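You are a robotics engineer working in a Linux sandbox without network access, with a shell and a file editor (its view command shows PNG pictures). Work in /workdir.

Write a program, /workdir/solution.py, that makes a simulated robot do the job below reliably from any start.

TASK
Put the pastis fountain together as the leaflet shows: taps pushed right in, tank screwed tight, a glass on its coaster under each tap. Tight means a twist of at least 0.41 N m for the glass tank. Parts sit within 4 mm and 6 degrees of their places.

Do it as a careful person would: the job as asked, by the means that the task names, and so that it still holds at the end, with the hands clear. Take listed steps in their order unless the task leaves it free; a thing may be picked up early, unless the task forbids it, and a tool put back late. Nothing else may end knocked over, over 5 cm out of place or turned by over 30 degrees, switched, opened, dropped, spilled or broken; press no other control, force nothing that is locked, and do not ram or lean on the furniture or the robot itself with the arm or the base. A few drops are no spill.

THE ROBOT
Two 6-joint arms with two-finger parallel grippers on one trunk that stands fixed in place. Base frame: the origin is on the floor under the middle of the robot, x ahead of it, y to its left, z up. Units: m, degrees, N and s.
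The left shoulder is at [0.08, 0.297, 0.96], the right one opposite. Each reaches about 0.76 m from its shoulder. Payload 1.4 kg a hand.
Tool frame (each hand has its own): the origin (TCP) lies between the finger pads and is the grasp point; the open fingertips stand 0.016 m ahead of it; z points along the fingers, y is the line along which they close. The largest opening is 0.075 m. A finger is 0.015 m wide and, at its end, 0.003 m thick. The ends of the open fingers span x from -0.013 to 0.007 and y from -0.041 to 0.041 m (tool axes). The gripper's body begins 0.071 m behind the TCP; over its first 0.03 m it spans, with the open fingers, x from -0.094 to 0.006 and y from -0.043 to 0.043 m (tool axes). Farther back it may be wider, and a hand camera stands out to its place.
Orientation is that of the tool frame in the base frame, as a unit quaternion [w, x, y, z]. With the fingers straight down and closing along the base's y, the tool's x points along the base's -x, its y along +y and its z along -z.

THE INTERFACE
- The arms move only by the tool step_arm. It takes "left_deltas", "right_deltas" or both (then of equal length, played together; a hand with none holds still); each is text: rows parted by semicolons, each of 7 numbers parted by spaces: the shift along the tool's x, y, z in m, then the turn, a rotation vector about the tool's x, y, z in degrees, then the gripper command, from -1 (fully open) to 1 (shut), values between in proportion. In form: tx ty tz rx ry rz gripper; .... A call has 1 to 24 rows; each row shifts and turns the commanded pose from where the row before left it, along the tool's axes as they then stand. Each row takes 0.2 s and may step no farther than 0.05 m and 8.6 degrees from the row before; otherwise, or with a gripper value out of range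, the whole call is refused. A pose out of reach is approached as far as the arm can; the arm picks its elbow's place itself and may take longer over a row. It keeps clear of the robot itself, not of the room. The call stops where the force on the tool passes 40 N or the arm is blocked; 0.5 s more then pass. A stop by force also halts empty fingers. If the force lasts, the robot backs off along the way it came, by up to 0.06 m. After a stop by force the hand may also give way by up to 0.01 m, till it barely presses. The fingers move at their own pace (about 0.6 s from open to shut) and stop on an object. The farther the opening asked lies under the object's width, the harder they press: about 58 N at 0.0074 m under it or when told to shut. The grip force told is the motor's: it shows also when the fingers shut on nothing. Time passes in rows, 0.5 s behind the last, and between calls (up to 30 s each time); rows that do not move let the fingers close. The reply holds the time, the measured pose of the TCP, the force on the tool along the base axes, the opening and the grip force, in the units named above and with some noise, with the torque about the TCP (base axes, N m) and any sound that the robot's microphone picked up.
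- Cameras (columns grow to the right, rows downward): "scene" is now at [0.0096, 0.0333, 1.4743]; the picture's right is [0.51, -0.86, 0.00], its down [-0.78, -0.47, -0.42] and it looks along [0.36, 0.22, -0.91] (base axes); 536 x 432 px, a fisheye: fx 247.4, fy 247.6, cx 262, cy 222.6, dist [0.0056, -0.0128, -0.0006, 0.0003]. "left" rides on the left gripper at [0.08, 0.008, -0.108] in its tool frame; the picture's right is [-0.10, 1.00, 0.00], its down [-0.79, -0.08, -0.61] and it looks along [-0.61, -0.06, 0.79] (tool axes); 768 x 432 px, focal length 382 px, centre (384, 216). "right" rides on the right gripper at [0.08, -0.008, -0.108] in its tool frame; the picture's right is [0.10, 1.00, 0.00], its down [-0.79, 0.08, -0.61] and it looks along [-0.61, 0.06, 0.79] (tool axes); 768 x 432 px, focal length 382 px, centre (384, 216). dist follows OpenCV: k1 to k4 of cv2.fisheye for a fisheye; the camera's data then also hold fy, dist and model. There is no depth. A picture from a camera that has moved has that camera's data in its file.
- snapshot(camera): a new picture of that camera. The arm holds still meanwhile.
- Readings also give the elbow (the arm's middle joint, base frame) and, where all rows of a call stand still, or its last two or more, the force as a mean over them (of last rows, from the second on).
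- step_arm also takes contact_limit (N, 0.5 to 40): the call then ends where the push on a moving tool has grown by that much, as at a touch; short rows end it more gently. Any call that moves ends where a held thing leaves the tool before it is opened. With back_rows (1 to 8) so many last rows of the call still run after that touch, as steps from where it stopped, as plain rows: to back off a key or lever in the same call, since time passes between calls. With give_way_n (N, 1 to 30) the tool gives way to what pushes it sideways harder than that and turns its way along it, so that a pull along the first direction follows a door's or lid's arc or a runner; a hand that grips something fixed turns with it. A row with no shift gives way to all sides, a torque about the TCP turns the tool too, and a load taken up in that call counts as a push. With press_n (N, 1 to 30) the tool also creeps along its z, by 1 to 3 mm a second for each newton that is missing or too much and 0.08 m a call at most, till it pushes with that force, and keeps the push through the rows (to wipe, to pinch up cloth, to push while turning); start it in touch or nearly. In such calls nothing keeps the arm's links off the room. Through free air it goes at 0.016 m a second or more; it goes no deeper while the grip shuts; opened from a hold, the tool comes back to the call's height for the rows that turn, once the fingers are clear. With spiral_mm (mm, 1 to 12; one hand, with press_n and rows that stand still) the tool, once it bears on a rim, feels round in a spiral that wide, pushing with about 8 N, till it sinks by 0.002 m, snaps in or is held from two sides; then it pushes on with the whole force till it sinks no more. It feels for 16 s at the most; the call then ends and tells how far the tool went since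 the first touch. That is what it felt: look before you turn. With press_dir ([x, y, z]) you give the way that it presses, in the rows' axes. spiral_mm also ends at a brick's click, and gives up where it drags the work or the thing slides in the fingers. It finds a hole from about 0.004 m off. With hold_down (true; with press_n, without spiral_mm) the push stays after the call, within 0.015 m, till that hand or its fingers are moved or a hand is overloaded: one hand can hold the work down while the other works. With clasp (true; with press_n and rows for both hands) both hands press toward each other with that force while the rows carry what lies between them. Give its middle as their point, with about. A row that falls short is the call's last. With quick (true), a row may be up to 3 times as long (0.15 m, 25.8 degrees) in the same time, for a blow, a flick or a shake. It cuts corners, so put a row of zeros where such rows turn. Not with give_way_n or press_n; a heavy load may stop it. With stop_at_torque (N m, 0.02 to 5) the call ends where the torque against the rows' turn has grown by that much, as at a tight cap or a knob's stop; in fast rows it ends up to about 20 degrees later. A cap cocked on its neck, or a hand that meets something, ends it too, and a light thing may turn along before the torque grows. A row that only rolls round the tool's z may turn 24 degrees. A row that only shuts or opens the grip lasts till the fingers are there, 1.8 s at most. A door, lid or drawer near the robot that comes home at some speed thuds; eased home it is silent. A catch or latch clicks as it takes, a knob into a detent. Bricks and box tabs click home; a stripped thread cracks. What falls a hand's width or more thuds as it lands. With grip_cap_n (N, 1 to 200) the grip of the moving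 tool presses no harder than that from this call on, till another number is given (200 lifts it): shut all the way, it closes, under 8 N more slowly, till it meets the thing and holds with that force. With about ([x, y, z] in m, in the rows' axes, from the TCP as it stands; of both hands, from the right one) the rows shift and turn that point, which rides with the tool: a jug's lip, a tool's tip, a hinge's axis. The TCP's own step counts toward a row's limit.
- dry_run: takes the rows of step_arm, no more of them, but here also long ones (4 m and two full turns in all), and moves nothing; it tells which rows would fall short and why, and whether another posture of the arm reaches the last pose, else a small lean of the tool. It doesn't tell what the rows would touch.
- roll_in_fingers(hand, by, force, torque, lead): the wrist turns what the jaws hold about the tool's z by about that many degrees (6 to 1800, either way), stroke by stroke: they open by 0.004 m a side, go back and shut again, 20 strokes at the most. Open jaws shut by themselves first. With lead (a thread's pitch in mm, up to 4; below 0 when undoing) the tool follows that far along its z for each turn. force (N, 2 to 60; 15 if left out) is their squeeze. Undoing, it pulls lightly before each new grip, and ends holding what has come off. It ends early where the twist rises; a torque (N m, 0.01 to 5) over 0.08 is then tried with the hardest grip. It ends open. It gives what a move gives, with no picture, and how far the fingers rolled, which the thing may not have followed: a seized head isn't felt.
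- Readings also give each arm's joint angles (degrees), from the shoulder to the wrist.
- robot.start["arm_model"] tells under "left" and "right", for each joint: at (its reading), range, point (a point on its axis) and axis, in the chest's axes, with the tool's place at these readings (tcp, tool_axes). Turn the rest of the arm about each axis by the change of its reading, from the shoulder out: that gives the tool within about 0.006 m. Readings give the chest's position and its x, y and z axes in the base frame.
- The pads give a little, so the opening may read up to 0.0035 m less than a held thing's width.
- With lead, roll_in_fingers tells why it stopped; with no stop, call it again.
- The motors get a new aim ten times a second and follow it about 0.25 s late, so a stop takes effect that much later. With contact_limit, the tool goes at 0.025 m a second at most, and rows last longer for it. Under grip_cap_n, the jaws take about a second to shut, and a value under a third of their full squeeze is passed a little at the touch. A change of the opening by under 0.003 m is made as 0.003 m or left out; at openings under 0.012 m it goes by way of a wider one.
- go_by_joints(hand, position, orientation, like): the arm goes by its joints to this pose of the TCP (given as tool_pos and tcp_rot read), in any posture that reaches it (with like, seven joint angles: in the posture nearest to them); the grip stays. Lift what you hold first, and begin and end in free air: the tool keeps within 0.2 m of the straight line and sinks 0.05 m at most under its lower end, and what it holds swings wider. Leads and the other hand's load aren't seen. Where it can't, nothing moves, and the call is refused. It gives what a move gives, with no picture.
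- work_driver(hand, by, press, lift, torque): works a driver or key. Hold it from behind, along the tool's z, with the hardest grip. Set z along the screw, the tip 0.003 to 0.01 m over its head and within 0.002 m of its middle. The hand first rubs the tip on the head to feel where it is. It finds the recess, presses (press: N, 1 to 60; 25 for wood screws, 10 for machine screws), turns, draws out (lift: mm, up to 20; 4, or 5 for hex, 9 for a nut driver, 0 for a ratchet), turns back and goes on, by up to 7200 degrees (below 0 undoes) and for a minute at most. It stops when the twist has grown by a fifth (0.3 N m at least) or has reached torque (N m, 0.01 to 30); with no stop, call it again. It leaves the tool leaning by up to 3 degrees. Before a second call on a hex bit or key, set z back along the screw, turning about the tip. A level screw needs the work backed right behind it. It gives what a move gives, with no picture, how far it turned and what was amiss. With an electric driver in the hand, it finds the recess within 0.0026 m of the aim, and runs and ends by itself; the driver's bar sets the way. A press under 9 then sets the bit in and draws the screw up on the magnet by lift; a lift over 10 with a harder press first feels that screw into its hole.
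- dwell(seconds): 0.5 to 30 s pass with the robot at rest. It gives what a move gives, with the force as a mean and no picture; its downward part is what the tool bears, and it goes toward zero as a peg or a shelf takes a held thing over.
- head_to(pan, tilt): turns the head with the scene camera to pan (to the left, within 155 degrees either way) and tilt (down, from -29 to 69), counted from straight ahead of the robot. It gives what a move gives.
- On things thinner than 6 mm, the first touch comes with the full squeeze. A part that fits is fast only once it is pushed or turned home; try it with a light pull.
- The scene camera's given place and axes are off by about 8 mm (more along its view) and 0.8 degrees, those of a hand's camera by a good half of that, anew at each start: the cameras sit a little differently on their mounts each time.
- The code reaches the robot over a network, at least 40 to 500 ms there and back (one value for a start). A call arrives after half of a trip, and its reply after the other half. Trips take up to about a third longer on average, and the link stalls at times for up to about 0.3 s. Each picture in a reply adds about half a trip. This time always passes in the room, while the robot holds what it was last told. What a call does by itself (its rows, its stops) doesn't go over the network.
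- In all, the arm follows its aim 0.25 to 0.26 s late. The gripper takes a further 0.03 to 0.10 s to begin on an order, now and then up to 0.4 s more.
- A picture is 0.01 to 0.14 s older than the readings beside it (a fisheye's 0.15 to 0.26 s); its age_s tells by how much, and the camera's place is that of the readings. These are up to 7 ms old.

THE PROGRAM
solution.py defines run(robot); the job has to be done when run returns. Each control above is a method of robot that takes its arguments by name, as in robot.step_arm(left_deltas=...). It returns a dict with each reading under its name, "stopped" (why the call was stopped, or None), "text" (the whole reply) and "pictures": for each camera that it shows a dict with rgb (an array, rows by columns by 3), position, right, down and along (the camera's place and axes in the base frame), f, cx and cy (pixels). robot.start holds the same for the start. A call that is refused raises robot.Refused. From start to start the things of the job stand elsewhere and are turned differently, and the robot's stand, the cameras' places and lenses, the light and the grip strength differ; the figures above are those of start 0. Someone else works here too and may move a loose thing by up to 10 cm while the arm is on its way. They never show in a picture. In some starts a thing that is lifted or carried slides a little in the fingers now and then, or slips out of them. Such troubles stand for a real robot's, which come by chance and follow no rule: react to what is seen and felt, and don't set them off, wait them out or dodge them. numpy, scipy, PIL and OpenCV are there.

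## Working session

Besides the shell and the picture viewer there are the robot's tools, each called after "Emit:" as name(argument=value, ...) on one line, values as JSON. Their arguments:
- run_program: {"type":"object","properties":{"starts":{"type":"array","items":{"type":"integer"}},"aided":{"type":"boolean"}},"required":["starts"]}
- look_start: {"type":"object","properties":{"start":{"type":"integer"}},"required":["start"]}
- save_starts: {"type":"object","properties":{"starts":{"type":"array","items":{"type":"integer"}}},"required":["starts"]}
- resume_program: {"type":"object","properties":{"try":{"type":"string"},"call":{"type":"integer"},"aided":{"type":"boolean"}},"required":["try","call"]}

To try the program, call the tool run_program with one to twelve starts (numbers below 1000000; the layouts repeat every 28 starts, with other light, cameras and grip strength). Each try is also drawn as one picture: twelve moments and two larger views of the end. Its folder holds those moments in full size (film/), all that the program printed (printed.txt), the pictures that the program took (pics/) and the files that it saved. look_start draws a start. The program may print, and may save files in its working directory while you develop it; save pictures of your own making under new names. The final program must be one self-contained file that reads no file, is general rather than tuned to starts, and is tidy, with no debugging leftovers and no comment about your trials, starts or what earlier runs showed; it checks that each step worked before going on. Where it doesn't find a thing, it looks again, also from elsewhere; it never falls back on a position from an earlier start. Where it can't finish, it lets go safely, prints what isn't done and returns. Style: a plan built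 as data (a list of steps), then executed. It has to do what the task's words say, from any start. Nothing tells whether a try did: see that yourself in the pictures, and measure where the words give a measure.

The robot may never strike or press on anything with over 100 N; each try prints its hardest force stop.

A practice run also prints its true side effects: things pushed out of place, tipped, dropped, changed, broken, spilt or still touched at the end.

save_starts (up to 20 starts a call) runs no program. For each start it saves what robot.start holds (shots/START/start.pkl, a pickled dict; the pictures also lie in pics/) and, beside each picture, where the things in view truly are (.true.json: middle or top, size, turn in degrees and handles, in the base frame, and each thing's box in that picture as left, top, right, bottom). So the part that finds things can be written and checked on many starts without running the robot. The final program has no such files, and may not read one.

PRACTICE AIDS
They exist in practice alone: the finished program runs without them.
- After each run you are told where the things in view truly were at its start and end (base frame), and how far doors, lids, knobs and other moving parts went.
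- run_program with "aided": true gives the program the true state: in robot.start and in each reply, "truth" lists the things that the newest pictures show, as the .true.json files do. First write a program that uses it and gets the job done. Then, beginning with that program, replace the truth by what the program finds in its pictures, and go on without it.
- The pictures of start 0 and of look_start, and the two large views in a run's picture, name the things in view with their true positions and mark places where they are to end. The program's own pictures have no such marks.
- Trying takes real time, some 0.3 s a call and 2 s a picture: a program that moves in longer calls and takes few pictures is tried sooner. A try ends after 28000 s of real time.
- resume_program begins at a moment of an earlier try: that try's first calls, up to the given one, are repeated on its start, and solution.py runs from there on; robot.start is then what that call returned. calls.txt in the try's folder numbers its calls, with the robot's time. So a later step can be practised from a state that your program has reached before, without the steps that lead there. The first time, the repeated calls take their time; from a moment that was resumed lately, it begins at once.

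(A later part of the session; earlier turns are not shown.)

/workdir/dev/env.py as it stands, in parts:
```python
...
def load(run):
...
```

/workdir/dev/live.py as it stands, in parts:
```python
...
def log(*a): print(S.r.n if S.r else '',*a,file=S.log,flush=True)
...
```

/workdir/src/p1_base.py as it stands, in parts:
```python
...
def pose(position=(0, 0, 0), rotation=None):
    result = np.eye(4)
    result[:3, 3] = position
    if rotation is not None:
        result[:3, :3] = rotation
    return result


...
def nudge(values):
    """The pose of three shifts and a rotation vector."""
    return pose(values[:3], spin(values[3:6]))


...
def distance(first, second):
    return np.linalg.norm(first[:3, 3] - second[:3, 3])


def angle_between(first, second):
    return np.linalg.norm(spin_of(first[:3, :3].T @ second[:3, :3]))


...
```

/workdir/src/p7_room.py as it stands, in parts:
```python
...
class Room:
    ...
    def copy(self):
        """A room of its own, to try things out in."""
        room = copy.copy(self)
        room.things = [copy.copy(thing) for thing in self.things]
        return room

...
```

Emit:
run_program(starts=[115,120,131,134,141,146,151,166], aided=true)

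```text
start 115: the program ran to its end; ended at 1074 s after 659 calls; force stops 0; side effects: none; picture: runs/028_start115/film.png
truly, at the start (base frame, m): fountain foot middle [0.461, 0.017, 0.811], turned -1.0 degrees; blue coaster middle [0.349, 0.241, 0.748], turned -106.0 degrees; blue coaster middle [0.347, -0.138, 0.747], turned 93.0 degrees; pastis glass middle [0.502, 0.207, 0.779], turned -90.0 degrees; pastis glass middle [0.544, -0.107, 0.779], turned -176.0 degrees; tap block middle [0.401, 0.451, 0.762], turned 99.0 degrees; little tap middle [0.402, -0.26, 0.771], turned -90.0 degrees; little tap middle [0.482, -0.26, 0.771], turned -90.0 degrees; rubber seal middle [0.402, 0.385, 0.754], turned -90.0 degrees; ice sieve middle [0.334, -0.24, 0.758], turned 97.0 degrees; fountain lid middle [0.551, -0.279, 0.763], turned 122.0 degrees; glass tank middle [0.526, 0.386, 0.792], turned -80.0 degrees; yellow parts board middle [0.517, 0.025, 0.749], turned -90.0 degrees
truly, at the end (base frame, m): fountain foot middle [0.409, 0.044, 0.811], turned -90.0 degrees; blue coaster middle [0.411, 0.116, 0.767], turned -33.0 degrees; blue coaster middle [0.408, -0.029, 0.767], turned -177.0 degrees; pastis glass middle [0.411, 0.115, 0.801], turned -135.0 degrees; pastis glass middle [0.409, -0.028, 0.801], turned -147.0 degrees; tap block middle [0.409, 0.044, 0.884], turned 87.0 degrees; little tap middle [0.408, 0.0, 0.88], turned -92.0 degrees; little tap middle [0.412, 0.088, 0.88], turned 86.0 degrees; ice sieve middle [0.409, 0.043, 0.987], turned 157.0 degrees; fountain lid middle [0.408, 0.043, 1.023], turned 166.0 degrees; glass tank middle [0.409, 0.044, 0.946], turned 70.0 degrees
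The fountain is assembled.
done: ['lid'] ['second tap: the right hand cannot reach along its way', 'second tap: the right hand cannot reach along its way'] calls 659 real 2557 cpu 173 mem 465

start 120: the program ran to its end; ended at 861 s after 568 calls; force stops 0; side effects: none; picture: runs/028_start120/film.png
truly, at the start (base frame, m): fountain foot middle [0.539, 0.086, 0.811], turned -89.0 degrees; blue coaster middle [0.426, 0.25, 0.749], turned 27.0 degrees; blue coaster middle [0.434, 0.027, 0.749], turned -12.0 degrees; pastis glass middle [0.578, 0.294, 0.779], turned 41.0 degrees; pastis glass middle [0.595, -0.093, 0.779], turned -15.0 degrees; tap block middle [0.479, 0.368, 0.762], turned -111.0 degrees; little tap middle [0.447, -0.201, 0.771], turned -89.0 degrees; little tap middle [0.527, -0.199, 0.771], turned -89.0 degrees; rubber seal middle [0.43, 0.444, 0.754], turned -89.0 degrees; ice sieve middle [0.544, -0.368, 0.759], turned 108.0 degrees; fountain lid middle [0.449, -0.301, 0.763], turned -89.0 degrees; glass tank middle [0.571, 0.478, 0.792], turned -59.0 degrees; yellow parts board middle [0.554, 0.087, 0.749], turned -89.0 degrees
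truly, at the end (base frame, m): fountain foot middle [0.446, 0.001, 0.811], turned -89.0 degrees; blue coaster middle [0.445, 0.073, 0.767], turned -31.0 degrees; blue coaster middle [0.447, -0.071, 0.767], turned 18.0 degrees; pastis glass middle [0.445, 0.072, 0.801], turned -19.0 degrees; pastis glass middle [0.448, -0.068, 0.801], turned 30.0 degrees; tap block middle [0.446, 0.001, 0.884], turned -92.0 degrees; little tap middle [0.444, -0.043, 0.88], turned -92.0 degrees; little tap middle [0.447, 0.045, 0.88], turned 89.0 degrees; rubber seal middle [0.445, 0.001, 0.893], turned -167.0 degrees; ice sieve middle [0.445, 0.0, 0.987], turned 176.0 degrees; fountain lid middle [0.444, 0.0, 1.023], turned -49.0 degrees; glass tank middle [0.446, 0.001, 0.946], turned 89.0 degrees
The fountain is assembled.
done: ['lid'] ['tank: the tank is not where it was'] calls 568 real 2031 cpu 155 mem 519

start 131: the program ran to its end; ended at 1044 s after 602 calls; force stops 0; side effects: none; picture: runs/028_start131/film.png
truly, at the start (base frame, m): fountain foot middle [0.524, 0.126, 0.811], turned -172.0 degrees; blue coaster middle [0.404, 0.252, 0.749], turned 147.0 degrees; blue coaster middle [0.423, 0.007, 0.749], turned -72.0 degrees; pastis glass middle [0.586, 0.235, 0.779], turned 177.0 degrees; pastis glass middle [0.543, -0.11, 0.779], turned -89.0 degrees; tap block middle [0.52, 0.482, 0.762], turned -30.0 degrees; little tap middle [0.445, -0.215, 0.771], turned -89.0 degrees; little tap middle [0.525, -0.214, 0.771], turned -89.0 degrees; rubber seal middle [0.431, 0.43, 0.754], turned -89.0 degrees; ice sieve middle [0.544, -0.341, 0.763], turned 104.0 degrees; fountain lid middle [0.413, -0.302, 0.763], turned 175.0 degrees;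 glass tank middle [0.574, 0.344, 0.792], turned -115.0 degrees
truly, at the end (base frame, m): fountain foot middle [0.524, 0.126, 0.811], turned -172.0 degrees; blue coaster middle [0.451, 0.116, 0.767], turned 154.0 degrees; blue coaster middle [0.595, 0.136, 0.767], turned -46.0 degrees; pastis glass middle [0.452, 0.117, 0.801], turned -66.0 degrees; tap block middle [0.524, 0.126, 0.884], turned -175.0 degrees; little tap middle [0.48, 0.122, 0.88], turned -176.0 degrees; ice sieve middle [0.523, 0.126, 0.987], turned 156.0 degrees; fountain lid middle [0.523, 0.126, 1.023], turned -164.0 degrees; glass tank middle [0.524, 0.126, 0.946], turned 58.0 degrees
The fountain is assembled.
done: ['lid'] ['lid: the lid is not where it was', 'lid: the tank is not where it was'] calls 602 real 2268 cpu 158 mem 380

start 134: the program ran to its end; ended at 993 s after 615 calls; force stops 0; side effects: none; picture: runs/028_start134/film.png
truly, at the start (base frame, m): fountain foot middle [0.55, 0.15, 0.811], turned -175.0 degrees; blue coaster middle [0.459, 0.299, 0.749], turned 135.0 degrees; blue coaster middle [0.45, 0.01, 0.749], turned 41.0 degrees; pastis glass middle [0.593, 0.355, 0.779], turned -54.0 degrees; pastis glass middle [0.628, -0.078, 0.779], turned 16.0 degrees; tap block middle [0.484, 0.437, 0.762], turned -90.0 degrees; little tap middle [0.482, -0.118, 0.771], turned -90.0 degrees; little tap middle [0.562, -0.119, 0.771], turned -90.0 degrees; rubber seal middle [0.484, 0.527, 0.754], turned -90.0 degrees; ice sieve middle [0.571, -0.287, 0.759], turned -153.0 degrees; fountain lid middle [0.449, -0.231, 0.763], turned -133.0 degrees; glass tank middle [0.581, 0.501, 0.792], turned 124.0 degrees
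truly, at the end (base frame, m): fountain foot middle [0.52, 0.146, 0.811], turned -131.0 degrees; blue coaster middle [0.566, 0.2, 0.767], turned 154.0 degrees; blue coaster middle [0.473, 0.092, 0.767], turned 46.0 degrees; pastis glass middle [0.566, 0.201, 0.801], turned -20.0 degrees; pastis glass middle [0.473, 0.092, 0.801], turned 51.0 degrees; tap block middle [0.52, 0.146, 0.884], turned -133.0 degrees; little tap middle [0.489, 0.114, 0.88], turned -134.0 degrees; ice sieve middle [0.52, 0.146, 0.987], turned -87.0 degrees; fountain lid middle [0.52, 0.145, 1.023], turned -86.0 degrees; glass tank middle [0.52, 0.146, 0.946], turned -66.0 degrees
The fountain is assembled.
done: ['lid'] ['first glass: the foot is not where it was', 'second glass: the glass is not where it was', 'lid: the lid is not where it was'] calls 615 real 2331 cpu 158 mem 334

start 141: the program ran to its end; ended at 938 s after 613 calls; force stops 0; side effects: none; picture: runs/028_start141/film.png
truly, at the start (base frame, m): fountain foot middle [0.534, 0.138, 0.811], turned -90.0 degrees; blue coaster middle [0.427, 0.35, 0.749], turned -94.0 degrees; blue coaster middle [0.42, -0.009, 0.749], turned -2.0 degrees; pastis glass middle [0.532, 0.351, 0.779], turned 49.0 degrees; pastis glass middle [0.533, -0.044, 0.779], turned -90.0 degrees; tap block middle [0.44, 0.448, 0.762], turned -171.0 degrees; little tap middle [0.433, -0.146, 0.771], turned -90.0 degrees; little tap middle [0.513, -0.147, 0.771], turned -90.0 degrees; ice sieve middle [0.523, -0.322, 0.757], turned 73.0 degrees; fountain lid middle [0.426, -0.281, 0.763], turned -66.0 degrees; glass tank middle [0.573, 0.5, 0.792], turned 126.0 degrees; yellow parts board middle [0.549, 0.138, 0.749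], turned -90.0 degrees
truly, at the end (base frame, m): fountain foot middle [0.5, 0.115, 0.811], turned -169.0 degrees; blue coaster middle [0.43, 0.102, 0.767], turned -112.0 degrees; pastis glass middle [0.428, 0.102, 0.801], turned -94.0 degrees; tap block middle [0.5, 0.116, 0.884], turned 9.0 degrees; little tap middle [0.456, 0.109, 0.88], turned -172.0 degrees; ice sieve middle [0.499, 0.116, 0.987], turned 127.0 degrees; fountain lid middle [0.499, 0.116, 1.023], turned -32.0 degrees; glass tank middle [0.5, 0.116, 0.946], turned -85.0 degrees
The fountain is assembled.
done: ['lid'] ['lid: the tank is not where it was'] calls 613 real 2153 cpu 162 mem 381

start 146: the program ran to its end; ended at 760 s after 531 calls; force stops 0; side effects: none; picture: runs/028_start146/film.png
truly, at the start (base frame, m): fountain foot middle [0.48, 0.113, 0.811], turned -2.0 degrees; blue coaster middle [0.343, 0.372, 0.746], turned -50.0 degrees; blue coaster middle [0.402, -0.05, 0.749], turned -90.0 degrees; pastis glass middle [0.52, 0.301, 0.779], turned 13.0 degrees; pastis glass middle [0.545, -0.066, 0.779], turned 71.0 degrees; tap block middle [0.44, 0.555, 0.762], turned 56.0 degrees; little tap middle [0.402, -0.16, 0.771], turned -90.0 degrees; little tap middle [0.482, -0.16, 0.771], turned -90.0 degrees; rubber seal middle [0.402, 0.485, 0.754], turned -90.0 degrees; ice sieve middle [0.522, -0.252, 0.763], turned -62.0 degrees; fountain lid middle [0.407, -0.297, 0.763], turned 135.0 degrees; glass tank middle [0.491, 0.456, 0.792], turned -93.0 degrees; yellow parts board middle [0.517, 0.125, 0.749], turned -90.0 degrees
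truly, at the end (base frame, m): fountain foot middle [0.465, 0.085, 0.811], turned 9.0 degrees; blue coaster middle [0.394, 0.073, 0.767], turned 156.0 degrees; pastis glass middle [0.535, 0.097, 0.801], turned 7.0 degrees; pastis glass middle [0.394, 0.073, 0.801], turned 65.0 degrees; tap block middle [0.465, 0.085, 0.884], turned 7.0 degrees; little tap middle [0.508, 0.09, 0.88], turned 7.0 degrees; little tap middle [0.421, 0.08, 0.88], turned -174.0 degrees; rubber seal middle [0.465, 0.086, 0.893], turned -112.0 degrees; ice sieve middle [0.464, 0.085, 0.987], turned -20.0 degrees; fountain lid middle [0.464, 0.085, 1.023], turned 177.0 degrees; glass tank middle [0.465, 0.085, 0.946], turned 65.0 degrees
The fountain is assembled.
done: ['lid'] [] calls 531 real 1853 cpu 158 mem 479

start 151: the program ran to its end; ended at 999 s after 663 calls; force stops 0; side effects: none; picture: runs/028_start151/film.png
truly, at the start (base frame, m): fountain foot middle [0.489, 0.133, 0.811], turned -29.0 degrees; blue coaster middle [0.446, 0.289, 0.749], turned -90.0 degrees; blue coaster middle [0.404, -0.078, 0.749], turned 49.0 degrees; pastis glass middle [0.56, 0.311, 0.779], turned -112.0 degrees; pastis glass middle [0.589, -0.066, 0.779], turned -117.0 degrees; tap block middle [0.445, 0.384, 0.762], turned -90.0 degrees; little tap middle [0.45, -0.171, 0.771], turned -90.0 degrees; little tap middle [0.53, -0.171, 0.771], turned -90.0 degrees; rubber seal middle [0.444, 0.474, 0.754], turned -90.0 degrees; ice sieve middle [0.545, -0.27, 0.763], turned -90.0 degrees; fountain lid middle [0.466, -0.322, 0.763], turned -94.0 degrees; glass tank middle [0.58, 0.444, 0.792], turned 28.0 degrees; yellow parts board middle [0.562, 0.115, 0.749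], turned -90.0 degrees
truly, at the end (base frame, m): fountain foot middle [0.516, 0.098, 0.811], turned 40.0 degrees; blue coaster middle [0.46, 0.051, 0.767], turned -65.0 degrees; blue coaster middle [0.569, 0.144, 0.767], turned 104.0 degrees; pastis glass middle [0.571, 0.144, 0.801], turned -87.0 degrees; pastis glass middle [0.461, 0.053, 0.801], turned -94.0 degrees; tap block middle [0.515, 0.098, 0.884], turned -143.0 degrees; little tap middle [0.48, 0.072, 0.88], turned -144.0 degrees; ice sieve middle [0.516, 0.098, 0.987], turned -66.0 degrees; fountain lid middle [0.516, 0.098, 1.023], turned -28.0 degrees; glass tank middle [0.515, 0.098, 0.946], turned -175.0 degrees
The fountain is assembled.
done: ['lid'] ['second glass: the foot is not where it was', 'tank: the tank is not where it was', 'tank: the tank is not where it was', 'tank: the tank is not in its seat', 'lid: the lid is not where it was'] calls 663 real 2398 cpu 197 mem 417

start 166: the program ran to its end; ended at 570 s after 385 calls; force stops 0; side effects: none; picture: runs/028_start166/film.png
truly, at the start (base frame, m): fountain foot middle [0.494, 0.178, 0.811], turned -90.0 degrees; blue coaster middle [0.394, 0.353, 0.749], turned -90.0 degrees; blue coaster middle [0.359, 0.034, 0.749], turned 66.0 degrees; pastis glass middle [0.535, 0.363, 0.779], turned -43.0 degrees; pastis glass middle [0.515, -0.018, 0.779], turned 109.0 degrees; tap block middle [0.355, 0.289, 0.762], turned -10.0 degrees; little tap middle [0.394, -0.107, 0.771], turned -90.0 degrees; little tap middle [0.474, -0.107, 0.771], turned -90.0 degrees; rubber seal middle [0.394, 0.538, 0.754], turned -90.0 degrees; ice sieve middle [0.533, -0.136, 0.763], turned 172.0 degrees; fountain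 lid middle [0.516, -0.243, 0.763], turned 114.0 degrees; glass tank middle [0.516, 0.579, 0.792], turned 87.0 degrees; yellow parts board middle [0.509, 0.178, 0.749], turned -90.0 degrees
truly, at the end (base frame, m): fountain foot middle [0.463, 0.15, 0.811], turned -127.0 degrees; blue coaster middle [0.507, 0.206, 0.767], turned -98.0 degrees; blue coaster middle [0.42, 0.092, 0.767], turned 75.0 degrees; pastis glass middle [0.509, 0.205, 0.801], turned -35.0 degrees; pastis glass middle [0.422, 0.09, 0.801], turned 139.0 degrees; tap block middle [0.463, 0.15, 0.884], turned -124.0 degrees; little tap middle [0.487, 0.186, 0.88], turned 56.0 degrees; little tap middle [0.438, 0.113, 0.88], turned -124.0 degrees; rubber seal middle [0.395, 0.538, 0.754], turned -90.0 degrees; ice sieve middle [0.534, -0.136, 0.763], turned 173.0 degrees; fountain lid middle [0.517, -0.243, 0.763], turned 114.0 degrees; glass tank middle [0.517, 0.579, 0.792], turned 87.0 degrees; yellow parts board middle [0.51, 0.178, 0.749], turned -90.0 degrees; pastis fountain leaflet middle [0.801, 0.11, 0.863], turned -87.0 degrees
Stopped because the right arm was stopped: stopped in row 3 (right hand): the arm was blocked; the commanded pose is now the measured one.
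Not done: second tap, seal, tank, sieve, lid
done: ['first tap'] ['second tap: the right arm was stopped: stopped in row 3 (right hand): the arm was blocked; the commanded pose is now the measured one', 'second tap: the right arm was stopped: stopped in row 3 (right hand): the arm was blocked; the commanded pose is now the measured one', 'second tap: the right arm was stopped: stopped in row 3 (right hand): the arm was blocked; the commanded pose is now the measured one', 'second tap: the right arm was stopped: stopped in row 3 (right hand): the arm was blocked; the commanded pose is now the measured one', 'second tap: the right arm was stopped: stopped in row 3 (right hand): the arm was blocked; the commanded pose is now the measured one', 'second tap: the right arm was stopped: stopped in row 3 (right hand): the arm was blocked; the commanded pose is now the measured one'] calls 385 real 1384 cpu 137 mem 455
```

```bash
cd /workdir && python3 dev/lg.py 028
```

```text
== start115 63 survey max err 4 | 63 foot: foL20/0 [0.409 0.043] -90 | 81 1coaster: coL10/0 tilt23 a4 a4 a6 a4 a4 =-0.3/0.9 (-1 -1 0) | 169 2coaster: coL0/0 tilt25 a5 =0.0/1.6 (2 0 0) | 197 1glass: glR30/0 a5 =-0.1/0.4 (1 1 0) | 227 2glass: glL30/0 a5 =2.0/0.8 (0 -1 0) | 258 block: blL20/0 a5 =-0.4/0.3 (0 0 0) | 289 1tap: taR28/0 a5 =0.5/0.8 (-1 0 -1) | 322 2tap: taR36/2
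   335 TROUBLE Trouble('the right hand cannot reach along its way') plug>run>tries>line
 | 335 2tap:
   338 TROUBLE Trouble('the right hand cannot reach along its way') plug>run>tries>line
 | 338 2tap: a5 a8X a5 =0.5/0.1 (0 0 -1) | 398 seal: seL20/0 a5 =-0.1/0.7 (0 0 0) | 426 tank: taL30/0 a4 twist 71 ..44 61 49 56 69 94 =1.3/0.7 (0 0 1) | 596 sieve: siL30/0 tilt22 a5 =-1.3/0.3 (0 1 -2) | 630 lid: liR38/0 a5 =-2.2/1.6 (-1 0 0)
== start120 63 survey max err 4 | 63 foot: coR30/0 foL30/1 [0.444 -0.001] -89 | 101 1coaster: coR30/0 a4 =-0.5/1.1 (0 0 0) | 128 2coaster: coL30/0 a4 =-0.2/0.1 (0 0 0) | 157 1glass: glR30/0 a5 =2.5/0.4 (2 2 0) | 188 2glass: glL30/0 a5 =1.6/0.4 (0 -2 0) | 218 block: blL20/0 a5 =-0.9/1.1 (-1 0 0) | 246 1tap: taR20/0 a5 =0.5/0.8 (-1 -1 -1) | 276 2tap: taR28/2 a5 =0.5/0.3 (1 1 -1) | 312 seal: seL20/0 a5 =0.7/1.0 (0 0 0) | 340 tank: taL38/0 a5 twist 62 ..-1 5 -1 34 55 71 =0.0/0.0 (0 0 1)
   488 TROUBLE Missing('the tank is not where it was') screw>check_from_side>check>refit
 | 488 tank:
   488 find tank [0.449 0.005 0.947]
   497 found [0.445 0.002 0.948] tilt 1 [0.446, 0.001, 0.946]
 twist 1 ..twist 1 111 =0.2/0.7 (0 0 1) | 510 sieve: siR38/0 tilt28 a5 =-0.4/0.7 (-1 0 -2) | 541 lid: liR38/0 a4 =-2.1/0.7 (-1 0 0)
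== start131 63 survey max err 4 | 63 foot: [0.520 0.126] 8 | 63 1coaster: coL20/0 a4 =-0.4/0.7 (0 0 0) | 88 2coaster: coL30/0 a4 =-0.2/0.8 (-1 0 0) | 115 1glass: glL30/0 a5 =0.9/1.0 (2 0 0) | 144 2glass: glR38/0 a5 =0.4/0.9 (0 1 0) | 173 block: blL30/0 a5 =-0.1/0.1 (0 0 0) | 205 1tap: taL52/2 a8 =0.4/0.5 (1 -1 -1) | 246 2tap: taR44/3 a5 =0.6/0.3 (0 0 -1) | 281 seal: seL20/0 a5 =0.6/1.4 (-1 0 0) | 309 tank: taL38/0 a5 twist 64 ..17 8 21 40 46 73 =1.1/1.2 (0 0 1) | 465 sieve: siR30/0 siL38/0 a5 =-0.5/0.6 (-1 0 -2) | 514 lid: liL52/0
   523 !! stopped in row 7 (left hand): the held thing left the tool; the commanded pose is now the measured one None
   523 TROUBLE Missing('the lid is not where it was') fit>run>move>follow>send
 | 523 lid:
   525 find lid [0.496 -0.192 0.900]
   528 ?? truth fountain lid [0.484, -0.219, 0.763] 159.0 0
   533 found [0.481 -0.219 0.766] tilt 1 [0.484, -0.219, 0.763]
 liL52/0 a5
   564 TROUBLE Missing('the tank is not where it was') fit>check>sight>refit
 | 564 lid:
   564 find tank [0.522 0.127 0.948]
   572 found [0.525 0.127 0.946] tilt 1 [0.524, 0.126, 0.946]
 liL38/0 a5 =-2.7/2.0 (0 0 0)
== start134 63 survey max err 4 | 63 foot: foL30/0 [0.521 0.147] 49 | 81 1coaster: coL20/0 a4 =-0.4/0.7 (-1 0 0) | 108 2coaster: coR30/0 a4 =-0.3/0.5 (0 0 0) | 134 1glass: glL30/0
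   150 TROUBLE Missing('the foot is not where it was') fit>run>tries>look>sight>refit
 | 150 1glass:
   150 find foot [0.523 0.147 0.812]
   155 found [0.520 0.146 0.812] tilt 0 [0.52, 0.146, 0.811]
 a5 a5 =0.2/0.5 (0 0 0) | 192 2glass: glR45/0
   196 ?? truth pastis glass [0.665, -0.14, 0.779] 17.0 0
   196 TROUBLE Missing('the glass is not where it was') fit>fetch>take>grasp>refit
 | 196 2glass:
   196 find glass [0.629 -0.077 0.776]
   204 found [0.668 -0.141 0.777] tilt 0 [0.665, -0.14, 0.779]
 glR45/0 a5 =0.7/0.6 (0 -1 0) | 231 block: blL30/0 a5 =-0.1/0.3 (0 0 0) | 261 1tap: taL36/2 a5 =0.5/0.6 (0 0 -1) | 295 2tap: taR36/3 a5 =0.4/0.3 (-1 0 -1) | 329 seal: seL30/0 a5 =0.4/1.2 (-1 0 0) | 357 tank: taL38/0 a5 twist 65 ..15 27 28 46 61 70 =0.1/1.8 (0 0 1) | 516 sieve: siR38/0 tilt30 siL38/0 a5 =-1.1/2.6 (0 0 -2) | 571 lid: liL52/0
   574 TROUBLE Missing('the lid is not where it was') fit>fetch>take>grasp>refit
 | 574 lid:
   574 find lid [0.449 -0.231 0.761]
   582 found [0.449 -0.232 0.762] tilt 0 [0.449, -0.231, 0.763]
 liL52/0 a5 =-3.1/1.7 (0 -1 0)
== start141 63 survey max err 3 | 63 foot: foL30/1 [0.501 0.117] 11 | 83 1coaster: coL20/0 a5 =-0.6/0.5 (-2 0 0) | 114 2coaster: coL30/0 a4 =-0.4/1.1 (1 1 0) | 140 1glass: glL30/0 a5 a5 a5 =0.6/1.1 (-1 0 0) | 201 2glass: glR30/0 a5 =0.0/1.3 (-2 0 0) | 232 block: blL20/0 a5 =-1.1/1.0 (0 1 0) | 262 1tap: taL36/2 a5 =0.1/0.8 (0 0 -1) | 295 2tap: taR36/3 a5 =0.7/0.1 (0 0 -1) | 327 seal: seL30/0 a5 =0.5/1.1 (0 0 0) | 356 tank: taL38/0 a4 twist 63 ..0 -3 32 51 55 75 =0.9/1.1 (0 0 1) | 503 sieve: siR52/0 tilt21 a5 =-1.0/2.1 (0 0 -2) | 534 lid: liL52/0 a5
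   575 TROUBLE Missing('the tank is not where it was') fit>check>sight>refit
 | 575 lid:
   575 find tank [0.501 0.117 0.946]
   583 found [0.503 0.116 0.945] tilt 1 [0.5, 0.116, 0.946]
 liL38/0 a5 =-3.0/1.4 (0 0 0)
== start146 63 survey max err 6 | 63 foot: foL20/0 [0.464 0.084] 10 | 85 1coaster: coL20/0 a4 =-0.6/0.3 (-1 1 0) | 112 2coaster: coL0/0 tilt19 a4 =-0.1/0.8 (0 -1 0) | 141 1glass: glL20/0 a5 =0.6/0.6 (0 0 0) | 171 2glass: glR30/0 a5 =0.3/1.1 (0 0 0) | 200 block: blL30/0 a5 =0.4/0.5 (0 0 0) | 229 1tap: taL36/2 a5 =0.7/0.4 (0 0 -1) | 260 2tap: taR36/3 a5 =0.5/0.2 (0 0 -1) | 296 seal: seL30/0 a5 =-0.0/0.7 (0 0 0) | 324 tank: taL30/0 a4 twist 61 ..9 9 8 7 24 81 =0.8/1.6 (0 0 1) | 468 sieve: siR52/0 a5 =0.1/0.3 (0 0 -2) | 500 lid: liR52/0 a5 =-2.3/2.4 (0 0 0)
== start151 63 survey max err 3 | 63 foot: foL30/0 [0.516 0.097] 40 | 81 1coaster: coL20/0 a5 =-0.4/0.7 (-2 0 0) | 111 2coaster: coL30/0 a5 =-0.3/1.1 (-1 -1 0) | 141 1glass: glL30/0 a5 =1.4/0.6 (2 0 0) | 170 2glass: glR38/0
   181 TROUBLE Missing('the foot is not where it was') fit>run>tries>look>sight>refit
 | 181 2glass:
   181 find foot [0.515 0.096 0.812]
   188 found [0.516 0.096 0.810] tilt 1 [0.516, 0.098, 0.811]
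 a5 =0.4/1.1 (1 2 0) | 210 block: blL30/0 a5 =-0.7/1.1 (-1 -1 0) | 241 1tap: taL44/2 a5 =0.1/1.2 (0 1 -1) | 276 2tap: taR36/3 a5 =0.1/1.0 (-1 0 -1) | 310 seal: seL30/0 a5 =0.6/1.1 (0 0 0) | 341 tank: taL38/0 a4 a5 twist 61 ..11 4 10 15 53 72 =0.0/0.0 (0 0 1)
   503 TROUBLE Missing('the tank is not where it was') screw>check_from_side>check>refit
 | 503 tank:
   503 find tank [0.520 0.095 0.944]
   510 found [0.517 0.099 0.945] tilt 1 [0.515, 0.098, 0.946]
 twist 1 ..twist 1 96 =0.0/0.0 (0 0 1)
   524 TROUBLE Missing('the tank is not where it was') screw>check_from_side>check>refit
 | 524 tank:
   524 find tank [0.520 0.095 0.944]
   531 found [0.517 0.098 0.945] tilt 1 [0.516, 0.098, 0.946]
 twist 1 ..twist 1 78 =4.6/1.4 (0 0 1)
   544 TROUBLE Trouble('the tank is not in its seat') screw>check_from_side>check
 | 544 tank: twist 2 ..twist 2 66 101 =3.3/1.5 (0 0 1) | 560 sieve: siR30/0 siL45/0 a5 =-1.3/1.5 (0 1 -2) | 613 lid: liR52/0
   620 !! stopped in row 4 (right hand): the held thing left the tool; the commanded pose is now the measured one None
   620 TROUBLE Missing('the lid is not where it was') fit>fetch>take>line>follow>send
 | 620 lid:
   622 find lid [0.469 -0.322 0.794]
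   625 ?? truth fountain lid [0.464, -0.34, 0.759] -100.0 25
   629 found [0.463 -0.341 0.758] tilt 25 [0.464, -0.34, 0.759]
 liR52/0 tilt25 a7 =-2.0/3.4 (0 0 0)
== start166 63 survey max err 5 | 63 foot: foL30/1 [0.457 0.155] 50 | 82 1coaster: coL10/0 a4 =-0.4/0.5 (-1 0 0) | 109 2coaster: coR30/0 a4 =-0.3/0.9 (0 0 0) | 135 1glass: glL20/0 a5 =3.3/0.8 (2 0 0) | 165 2glass: glR30/0 a5 =2.3/0.5 (1 2 0) | 196 block: blL20/0 a5 =-0.8/0.3 (-1 0 0) | 225 1tap: taL28/2 a5 =0.6/0.7 (1 0 -1) | 261 2tap: taR28/3 a5
   285 !! stopped in row 3 (right hand): the arm was blocked; the commanded pose is now the measured one None
   286 TROUBLE Trouble('the right arm was stopped: stopped in row 3 (right hand): the arm was blocked; the commanded pose is now the measured one') plug>run>
 | 286 2tap: a5
   302 !! stopped in row 3 (right hand): the arm was blocked; the commanded pose is now the measured one None
   303 TROUBLE Trouble('the right arm was stopped: stopped in row 3 (right hand): the arm was blocked; the commanded pose is now the measured one') plug>run>
 | 303 2tap: a6
   322 !! stopped in row 3 (right hand): the arm was blocked; the commanded pose is now the measured one None
   323 TROUBLE Trouble('the right arm was stopped: stopped in row 3 (right hand): the arm was blocked; the commanded pose is now the measured one') plug>run>
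 | 323 2tap: a5
   339 !! stopped in row 3 (right hand): the arm was blocked; the commanded pose is now the measured one None
   340 TROUBLE Trouble('the right arm was stopped: stopped in row 3 (right hand): the arm was blocked; the commanded pose is now the measured one') plug>run>
 | 340 2tap: a5
   356 !! stopped in row 3 (right hand): the arm was blocked; the commanded pose is now the measured one None
   357 TROUBLE Trouble('the right arm was stopped: stopped in row 3 (right hand): the arm was blocked; the commanded pose is now the measured one') plug>run>
 | 357 2tap: a5
   373 !! stopped in row 3 (right hand): the arm was blocked; the commanded pose is now the measured one None
   374 TROUBLE Trouble('the right arm was stopped: stopped in row 3 (right hand): the arm was blocked; the commanded pose is now the measured one') plug>run>
   376 ?? truth fountain foot [0.479, 0.138, 0.823] -130.0 19
   376 ?? truth blue coaster [0.513, 0.202, 0.781] -101.0 19
   376 ?? truth blue coaster [0.422, 0.093, 0.781] 71.0 19
   376 ?? truth pastis glass [0.523, 0.195, 0.812] -38.0 19
   376 ?? truth pastis glass [0.432, 0.087, 0.813] 130.0 19
   376 ?? truth tap block [0.497, 0.123, 0.891] -127.0 19
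   376 ?? truth little tap [0.522, 0.159, 0.889] 54.0 19
   385 ?? truth blue coaster [0.42, 0.092, 0.767] 75.0 0
   385 ?? truth pastis glass [0.422, 0.09, 0.801] 139.0 0
```

```bash
cd /workdir && python3 dev/lg.py 028_start166 261 304; python3 dev/lg.py 028_start166 368 385; python3 - <<'E'
import pickle,numpy as np
L=pickle.load(open('/workdir/runs/028_start166/log.pkl','rb'))
for i in range(278,288):
    n,k,r=L[i]
    print(i,n,len(k.get('right_deltas','').split(';')),r.get('right_tool_pos'),r.get('right_force'),r.get('right_joint angles'))
print(L[285][2]['text'][:600]);print(L[285][1])
E
```

```text
261 STEP second tap clock 416 real 1008 | take tap right grip 3 lean 28 [0.471 -0.107 0.772] tilt 1
265 tap 0.41 n316 [1.3 2.6 1.5] [0.1 -0.4 -0.2]
266 settle 0 [0.6 -0.7 0.6] [0.1 -0.2 -0.3]
267 shut w 25.2 50N
269 held tap 0.44 n216 [-0.3 0.6 -0.8] [1.2 0.8 1.0]
271 held tap 0.50 n215 [-0.2 -0.2 0.3] [0.0 0.1 -0.3] | block 0.55 n168 [-0.2 1.6 1.9] [-0.1 -0.1 -0.4]
272 stray [0.2 -0.2 0.7]
273 held tap 0.47 n219 [-0.4 -0.3 0.4] [-0.1 -0.2 0.0] | block 0.50 n152 [-0.7 -0.2 0.5] [-0.2 -0.1 0.0] | out 27.0 aside 0.9 turn 0.2 true [-16.8 -20.4 0.6] tilt 1/0
274 stray [0.7 -0.6 -0.6]
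275 held tap 0.47 n220 [-0.1 -0.1 0.1] [0.2 -0.2 0.1] | block 0.50 n151 [-0.1 -0.7 -0.0] [-0.2 -0.1 -0.1] | out 24.5 aside 0.6 turn 0.4 true [-15.8 -18.4 -0.4] tilt 1/0
276 stray [-0.4 0.3 -0.3]
277 held tap 0.46 n220 [0.0 0.0 0.0] [0 0.0 -0.1] | block 0.50 n138 [0.0 0.9 -0.4] [-0.2 -0.1 0.1] | out 21.9 aside 0.1 turn 0.2 true [-12.8 -15.4 -0.4] tilt 2/0
278 stray [0.9 -0.8 0.1]
279 held tap 0.47 n218 [0 -0.3 0.1] [0.5 0.1 0.0] | block 0.51 n143 [1.0 -0.5 0.1] [-0.2 -0.1 -0.3] | out 17.8 aside 0.5 turn 0.6 true [-10.8 -12.4 -0.4] tilt 2/0
280 stray [-0.5 0.5 0.9]
281 held tap 0.47 n216 [-0.2 -0.4 0.2] [0.5 -0.7 -0.3] | block 0.50 n130 [-0.9 0.2 -0.3] [0.0 -0.2 0.5] | out 10.4 aside 2.0 turn 0.9 true [-5.8 -6.4 0.6] tilt 2/0 | approach 5 [-0.2 0.2 -0.9]
285 !! stopped in row 3 (right hand): the arm was blocked; the commanded pose is now the measured one None
286 TROUBLE Trouble('the right arm was stopped: stopped in row 3 (right hand): the arm was blocked; the commanded pose is now the measured one') plug>run>tries>lower>shove>press>send | STEP second tap clock 452 real 1089
288 held tap 0.51 n211 [0.8 0.9 -0.6] [0.4 -0.6 0.1] | block 0.55 n153 [1.7 -0.1 1.5] [-0.1 -0.1 -0.1]
289 stray [0.6 -0.5 1.0]
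290 held tap 0.49 n215 [0.1 0.2 -0.0] [-0.7 0.3 -0.1] | block 0.48 n128 [0 -2.4 -1.0] [-0.1 0.0 0.0] | out 21.0 aside 1.6 turn 0.8 true [-13.2 -15.9 1.6] tilt 1/0
291 stray [-0.2 0.1 -0.6]
292 held tap 0.49 n216 [0.1 0.3 -0.3] [-0.2 -0.1 -0.1] | block 0.48 n141 [1.0 0.9 1.9] [0 -0.1 -0.1] | out 22.3 aside 2.8 turn 0.5 true [-14.2 -16.9 -2.4] tilt 0/0
293 stray [0.4 -0.3 0.2]
294 held tap 0.43 n216 [-1.0 -1.3 1.9] [-2.9 1.8 -0.1] | block 0.51 n135 [-0.3 -0.9 -2.0] [-0.2 0 0.9] | out 20.8 aside 1.8 turn 3.1 true [-10.2 -13.9 2.6] tilt 1/0
295 stray [-0.1 0.1 0.4]
296 held tap 0.43 n217 [-0.3 -0.7 0.4] [-0.3 0.4 -0.2] | block 0.51 n132 [0.9 1.5 1.5] [-0.1 -0.2 -1.1] | out 15.4 aside 1.3 turn 1.0 true [-6.2 -8.9 -2.4] tilt 4/0
297 stray [-0.9 0.8 -2.4]
298 held tap 0.41 n215 [-0.3 -0.3 0.2] [-0.8 0.3 0.1] | block 0.47 n120 [-1.9 1.2 -1.6] [-0.3 -0.3 0.3] | out 13.5 aside 1.5 turn 1.1 true [-5.8 -6.4 -2.4] tilt 4/0 | approach 5 [0.6 -0.5 1.9]
302 !! stopped in row 3 (right hand): the arm was blocked; the commanded pose is now the measured one None
303 TROUBLE Trouble('the right arm was stopped: stopped in row 3 (right hand): the arm was blocked; the commanded pose is now the measured one') plug>run>tries>lower>shove>press>send | STEP second tap clock 471 real 1135

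368 stray [-0.3 0.2 -0.7]
369 held tap 0.49 n216 [0.1 0.1 -0.1] [0 0 0.1] | block 0.53 n117 [-0.7 0.8 0.2] [-0.2 -0.2 0.5] | out 16.1 aside 1.0 turn 1.0 true [-9.8 -11.4 -0.4] tilt 0/0 | approach 5 [-0.2 0.2 1.5]
373 !! stopped in row 3 (right hand): the arm was blocked; the commanded pose is now the measured one None
374 TROUBLE Trouble('the right arm was stopped: stopped in row 3 (right hand): the arm was blocked; the commanded pose is now the measured one') plug>run>tries>lower>shove>press>send
376 ?? truth fountain foot [0.479, 0.138, 0.823] -130.0 19 | ?? truth blue coaster [0.513, 0.202, 0.781] -101.0 19 | ?? truth blue coaster [0.422, 0.093, 0.781] 71.0 19 | ?? truth pastis glass [0.523, 0.195, 0.812] -38.0 19 | ?? truth pastis glass [0.432, 0.087, 0.813] 130.0 19 | ?? truth tap block [0.497, 0.123, 0.891] -127.0 19 | ?? truth little tap [0.522, 0.159, 0.889] 54.0 19 | held tap 0.47 n222 [-0.2 -0.8 0.7] [2.9 0.3 -0.2]
385 ?? truth blue coaster [0.42, 0.092, 0.767] 75.0 0 | ?? truth pastis glass [0.422, 0.09, 0.801] 139.0 0 | tap 0.19 n244 [-2.9 1.0 3.9] [-1.8 -2.7 4.8]
278 step_arm 2 [0.4082, 0.1174, 0.9235] [-3.5, -5.6, -2.8] [50.3, 44.3, 0.0, 58.7, 45.7, 90.8, 1.6]
279 snapshot 1 None None None
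280 step_arm 3 [0.4118, 0.1239, 0.9241] [-5.2, -8.8, -3.0] [50.6, 47.1, 0.0, 53.7, 48.3, 91.4, 2.0]
281 snapshot 1 None None None
282 step_arm 4 [0.42, 0.1293, 0.9247] [-8.7, -9.1, -1.4] [50.2, 51.9, 0.0, 44.6, 53.4, 91.0, 1.2]
283 step_arm 2 [0.4186, 0.1317, 0.9249] [-4.5, -5.6, -1.1] [50.5, 52.4, 0.0, 43.6, 54.0, 91.1, 1.3]
284 step_arm 3 [0.4215, 0.1325, 0.9269] [-8.4, -10.9, -1.6] [50.4, 52.2, 0.0, 43.9, 53.2, 91.5, 1.3]
285 step_arm 3 [0.4178, 0.1281, 0.925] [-0.1, 0.4, -0.2] [50.4, 52.7, 0.0, 42.8, 55.4, 91.2, 1.3]
286 step_arm 5 [0.4023, 0.11, 0.9199] [5.2, 6.5, 0.2] [50.4, 41.3, 0.0, 64.9, 42.4, 91.2, 1.3]
287 step_arm 2 [0.3969, 0.1051, 0.9202] [4.2, 4.6, 0.4] [50.5, 40.0, 0.0, 66.7, 42.4, 91.3, 1.4]
clock: 450.7
left_tool_pos: [0.2393, 0.4968, 0.9667]
left_tcp_rot: [0.039, -0.368, 0.929, 0.013]
left_force: [0.6, -0.1, -0.7]
left_wrist_torque: [0.01, -0.02, -0.03]
left_gripper_width: 0.075
left_finger_force: 0.1
left_joint angles: [-47.3, 4.1, 0.0, 102.8, 68.5, 89.5, -4.1]
left_elbow: [0.0859, 0.3281, 1.2232]
right_tool_pos: [0.4178, 0.1281, 0.925]
right_tcp_rot: [0.231, -0.4, 0.882, 0.1]
right_force: [-0.1, 0.4, -0.2]
right_wrist_torque: [-0.03, 0.06, 0.05]
right_gripper_width: 0.0252
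right_finger_force: 49.5
right_joint angles: [50.4, 52.7, 0.0, 42.8, 55.4, 91.2, 1.3]
right_elbow: [0.207
{'right_deltas': '-0.001016 -0.000497 -0.000129 0.122857 -0.240997 0.020105 1.000000;-0.001017 -0.000498 -0.000128 0.122895 -0.240971 0.020540 1.000000;-0.001018 -0.000498 -0.000128 0.122933 -0.240945 0.020975 1.000000'}
```

View /workdir/runs/028_start166/film.png

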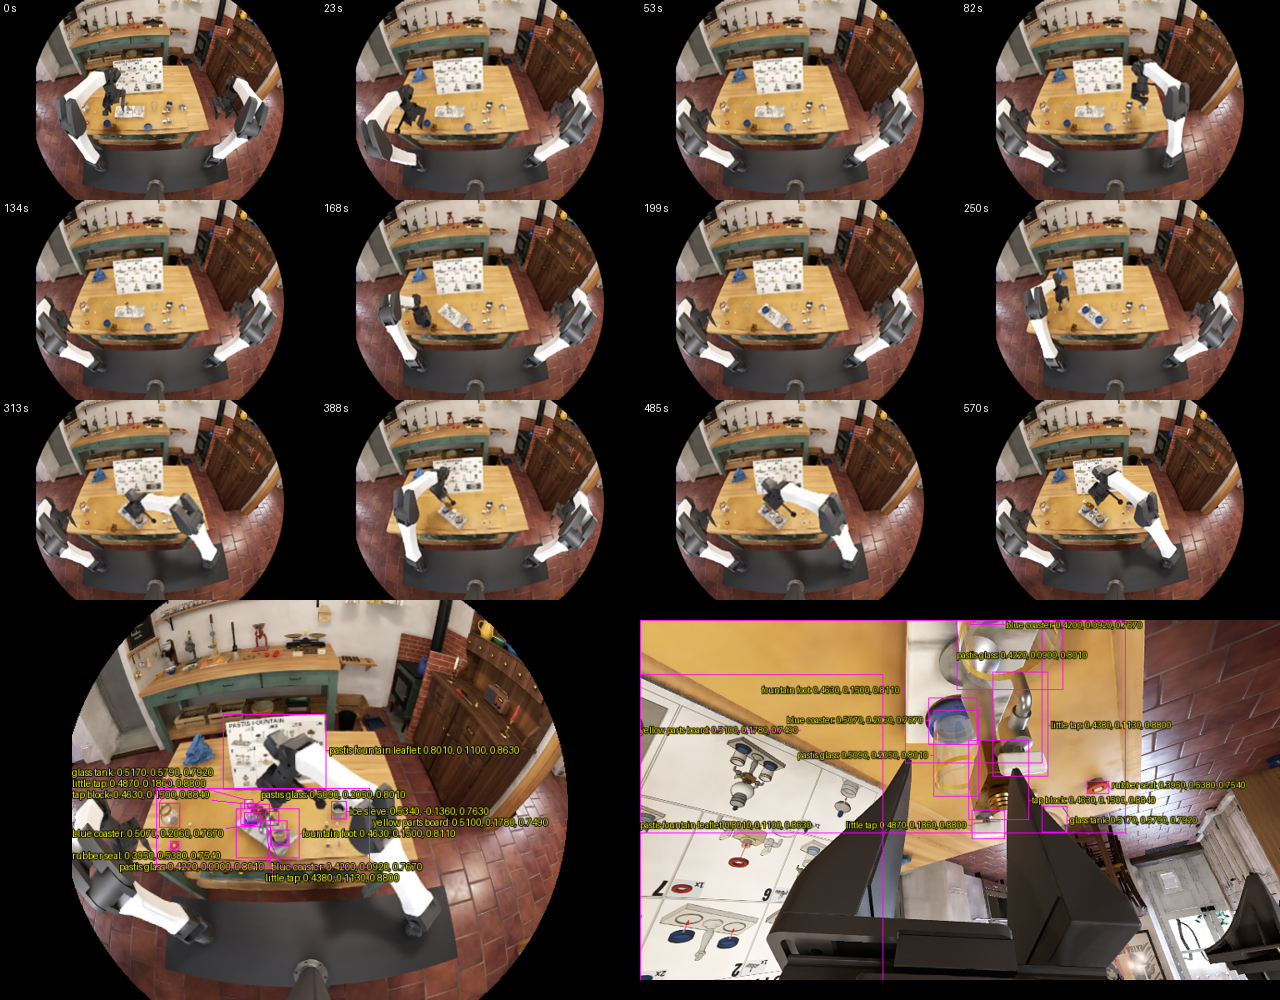

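```bash
cd /workdir/dev && cat > t23.py <<'E'
from x1 import *
out=[]
for run in sorted(glob.glob('/workdir/runs/028_*')):
    L=pickle.load(open(run+'/log.pkl','rb'));r=L[0][2]
    def P(r,h): w,x,y,z=r[h+'_tcp_rot'];return pose(r[h+'_tool_pos'],Rotation.from_quat([x,y,z,w]).as_matrix())
    aim={h:P(r,h) for h in HANDS};last=r
    for i,(n,k,r) in enumerate(L):
        if n!='step_arm': continue
        for h in HANDS:
            if h+'_deltas' in k:
                a0=aim[h].copy()
                for row in k[h+'_deltas'].split(';'): aim[h]=aim[h]@nudge(np.array(row.split(),float))
                m=P(r,h);d=distance(aim[h],m)*1000;an=angle_between(aim[h],m);d0=distance(aim[h],P(last,h))*1000
                if r['stopped'] and 'blocked' in r['stopped']: print('BLOCK',run[-3:],i,'lead before %.1f after %.1f ang %.1f moved aim %.1f'%(d0,d,angle_between(aim[h],P(last,h)),distance(a0,aim[h])*1000),last[h+'_force'])
                elif not r['stopped']: out.append((d,an,run[-3:],i,distance(a0,aim[h])*1000,distance(m,P(last,h))*1000,np.linalg.norm(r[h+'_force'])))
        if r['stopped']: aim={h:P(r,h) for h in HANDS}
        last=r
for o in sorted(out)[::-1][:14]: print('%.1f ang %.1f %s %d aimmove %.1f move %.1f F%.0f'%o)
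print('ang')
for o in sorted(out,key=lambda o:-o[1])[:5]: print('%.1f ang %.1f %s %d aimmove %.1f move %.1f F%.0f'%o)
E
python3 t23.py
```

```text
BLOCK 166 285 lead before 63.7 after 69.5 ang 14.1 moved aim 3.4 [-8.4, -10.9, -1.6]
BLOCK 166 302 lead before 62.3 after 60.1 ang 13.6 moved aim 52.8 [-8.4, -9.3, -1.5]
BLOCK 166 322 lead before 55.8 after 54.6 ang 11.6 moved aim 60.8 [-2.1, -1.9, 0.6]
BLOCK 166 339 lead before 63.7 after 70.2 ang 13.8 moved aim 3.0 [-8.6, -9.8, -0.6]
BLOCK 166 356 lead before 58.2 after 57.1 ang 12.4 moved aim 64.4 [-3.9, -5.5, -1.7]
BLOCK 166 373 lead before 58.4 after 60.3 ang 12.4 moved aim 61.5 [-1.1, -0.8, -0.3]
115.9 ang 16.7 166 375 aimmove 185.1 move 72.9 F30
95.1 ang 15.5 134 69 aimmove 109.5 move 19.0 F17
94.8 ang 15.8 151 69 aimmove 101.9 move 15.2 F18
94.7 ang 15.7 141 70 aimmove 101.5 move 18.5 F17
92.6 ang 15.8 166 70 aimmove 98.1 move 16.8 F17
92.5 ang 14.9 120 89 aimmove 116.1 move 21.8 F17
85.9 ang 13.4 120 91 aimmove 134.3 move 128.7 F14
83.7 ang 15.3 166 377 aimmove 58.8 move 20.1 F20
80.0 ang 14.3 166 72 aimmove 46.5 move 36.4 F16
69.1 ang 11.0 146 72 aimmove 80.3 move 21.4 F19
68.0 ang 11.1 151 73 aimmove 10.0 move 14.0 F15
66.6 ang 10.3 115 69 aimmove 98.8 move 25.6 F17
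64.2 ang 11.2 141 72 aimmove 51.4 move 30.5 F15
63.9 ang 10.9 151 74 aimmove 7.8 move 2.8 F13
ang
115.9 ang 16.7 166 375 aimmove 185.1 move 72.9 F30
92.6 ang 15.8 166 70 aimmove 98.1 move 16.8 F17
94.8 ang 15.8 151 69 aimmove 101.9 move 15.2 F18
94.7 ang 15.7 141 70 aimmove 101.5 move 18.5 F17
95.1 ang 15.5 134 69 aimmove 109.5 move 19.0 F17
```

```bash
cd /workdir/dev && cat >> t23.py <<'E'
print('not foot')
for o in [o for o in sorted(out)[::-1] if o[3]>110][:22]: print('%.1f ang %.1f %s %d aimmove %.1f move %.1f F%.0f'%o)
E
python3 t23.py | sed -n '/not foot/,$p'; python3 lg.py 028_start115 322 372
```

```text
not foot
115.9 ang 16.7 166 375 aimmove 185.1 move 72.9 F30
83.7 ang 15.3 166 377 aimmove 58.8 move 20.1 F20
62.5 ang 13.4 151 302 aimmove 2.1 move 1.1 F5
61.5 ang 13.4 166 338 aimmove 68.4 move 3.3 F13
60.9 ang 13.1 151 301 aimmove 56.8 move 2.3 F10
60.8 ang 13.4 166 284 aimmove 64.7 move 3.6 F14
60.8 ang 13.1 115 316 aimmove 4.5 move 0.2 F9
58.6 ang 13.3 134 320 aimmove 3.4 move 0.9 F17
57.2 ang 12.3 115 315 aimmove 56.7 move 4.6 F8
56.6 ang 12.0 120 270 aimmove 3.6 move 0.5 F9
55.6 ang 13.0 134 319 aimmove 50.0 move 4.0 F8
55.5 ang 12.3 141 319 aimmove 3.3 move 0.5 F7
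54.3 ang 12.3 141 287 aimmove 4.3 move 0.4 F5
53.9 ang 12.3 146 287 aimmove 2.7 move 0.3 F6
53.9 ang 12.0 146 252 aimmove 4.7 move 0.4 F10
53.6 ang 11.4 120 269 aimmove 51.2 move 3.6 F9
52.8 ang 11.7 141 318 aimmove 53.1 move 3.5 F16
52.6 ang 11.5 120 304 aimmove 5.4 move 0.5 F6
52.4 ang 11.1 131 270 aimmove 2.6 move 0.3 F12
51.7 ang 11.6 146 286 aimmove 50.6 move 3.0 F10
51.5 ang 8.3 166 378 aimmove 63.0 move 31.8 F10
50.7 ang 11.4 141 286 aimmove 55.8 move 3.9 F11

322 STEP second tap clock 521 real 1296 | take tap right grip 2 lean 36 [0.483 -0.261 0.770] tilt 1
325 tap 0.46 n422 [-0.5 -3.8 -0.1] [-0.6 0.1 -1.1]
327 tap 0.47 n426 [0.4 0.1 0.1] [-0.6 0.0 0.1]
328 settle 0 [-2.1 0.6 -0.2] [0.0 0.2 0.1]
329 shut w 25.1 52N
331 held tap 0.51 n245 [0.4 -1.0 -0.0] [-0.4 -0.1 -2.7]
334 block 0.46 n159 [-0.5 1.6 1.9] [0.8 -0.2 1.3]
335 TROUBLE Trouble('the right hand cannot reach along its way') plug>run>tries>line | STEP second tap clock 547 real 1340
337 block 0.50 n149 [-0.7 -0.3 -0.0] [0.4 -0.3 -1.4]
338 TROUBLE Trouble('the right hand cannot reach along its way') plug>run>tries>line | STEP second tap clock 551 real 1348
340 held tap 0.43 n244 [0 0.1 0.0] [-0.1 -0.3 0.3] | block 0.57 n125 [0.4 -0.8 0.5] [0.2 -0.3 0.3]
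341 stray [0.9 0.0 1.3]
342 block 0.49 n157 [1.5 -1.3 -0.0] [0.6 -0.6 -0.4] | out 28.0 aside 1.4 turn 0.4 true [0.0 25.8 1.6] tilt 1/0
343 stray [0.2 0.0 -0.3]
344 block 0.50 n181 [-0.2 -0.1 -0.5] [0.7 -0.6 0.1] | out 24.2 aside 0.4 turn 0.4 true [1.0 21.8 1.6] tilt 1/0
345 stray [-1.7 0.0 0.1]
346 block 0.51 n187 [0.1 -0.4 -0.2] [0.7 -0.3 0.1] | out 20.4 aside 1.7 turn 0.5 true [-1.0 17.8 1.6] tilt 1/0
347 stray [-0.4 0 0.7]
348 block 0.47 n188 [0.2 0.2 0.1] [0.7 0.1 1.3] | out 20.1 aside 0.7 turn 1.5 true [0.0 17.8 1.6] tilt 1/0
349 stray [0.7 0.0 0.9]
350 block 0.54 n199 [0.1 -1.2 0.2] [0.7 -0.8 -1.3] | out 20.5 aside 0.7 turn 2.4 true [-1.0 16.8 2.6] tilt 1/0 | approach 5 [-0.2 0 -1.7]
356 block 0.54 n195 [-0.2 0.5 0.0] [0.6 -0.8 0.0] | out 20.5 aside 1.2 turn 3.8 true [0.0 16.8 3.6] tilt 3/0
358 held tap 0.42 n234 [0.1 -1.2 0.5] [-0.1 -0.3 0.0] | block 0.55 n154 [-1.9 2.3 0.3] [0.5 -0.4 -0.1]
359 stray [-1.3 0.0 -0.9]
360 block 0.48 n164 [0.2 -0.7 -0.2] [0.6 -0.4 -0.0] | out 27.5 aside 1.8 turn 0.4 true [-1.0 25.8 -0.4] tilt 1/0
361 stray [0.4 0.0 -2.5]
362 block 0.48 n177 [1.6 -1.3 -0.2] [0.7 -0.1 1.3] | out 26.5 aside 2.4 turn 1.4 true [-1.0 24.8 -2.4] tilt 1/0
363 stray [0.9 0.0 -2.0]
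364 block 0.55 n202 [0.4 -0.1 -0.4] [0.5 -0.6 -1.2] | out 20.1 aside 1.5 turn 1.1 true [0.0 17.8 -1.4] tilt 1/0
365 stray [1.5 0 2.8]
366 block 0.52 n191 [-0.5 -0.4 0.3] [0.5 -0.6 -0.2] | out 19.1 aside 3.1 turn 0.6 true [2.0 16.8 3.6] tilt 0/0
367 stray [2.8 0 2.9]
368 block 0.52 n193 [0.4 -0.4 0.2] [0.6 -0.7 0.0] | out 19.1 aside 3.6 turn 1.5 true [3.0 17.8 3.6] tilt 1/0
369 stray [1.8 0 2.6]
370 block 0.53 n189 [-0.4 0 -0.0] [0.5 -0.7 0.1] | out 19.1 aside 3.5 turn 2.5 true [2.0 17.8 4.6] tilt 2/0
371 stray [1.4 0 2.4]
372 block 0.55 n190 [-0.5 -0.1 -0.1] [0.4 -0.7 0.1] | out 19.1 aside 3.3 turn 2.9 true [2.0 17.8 4.6] tilt 2/0
```

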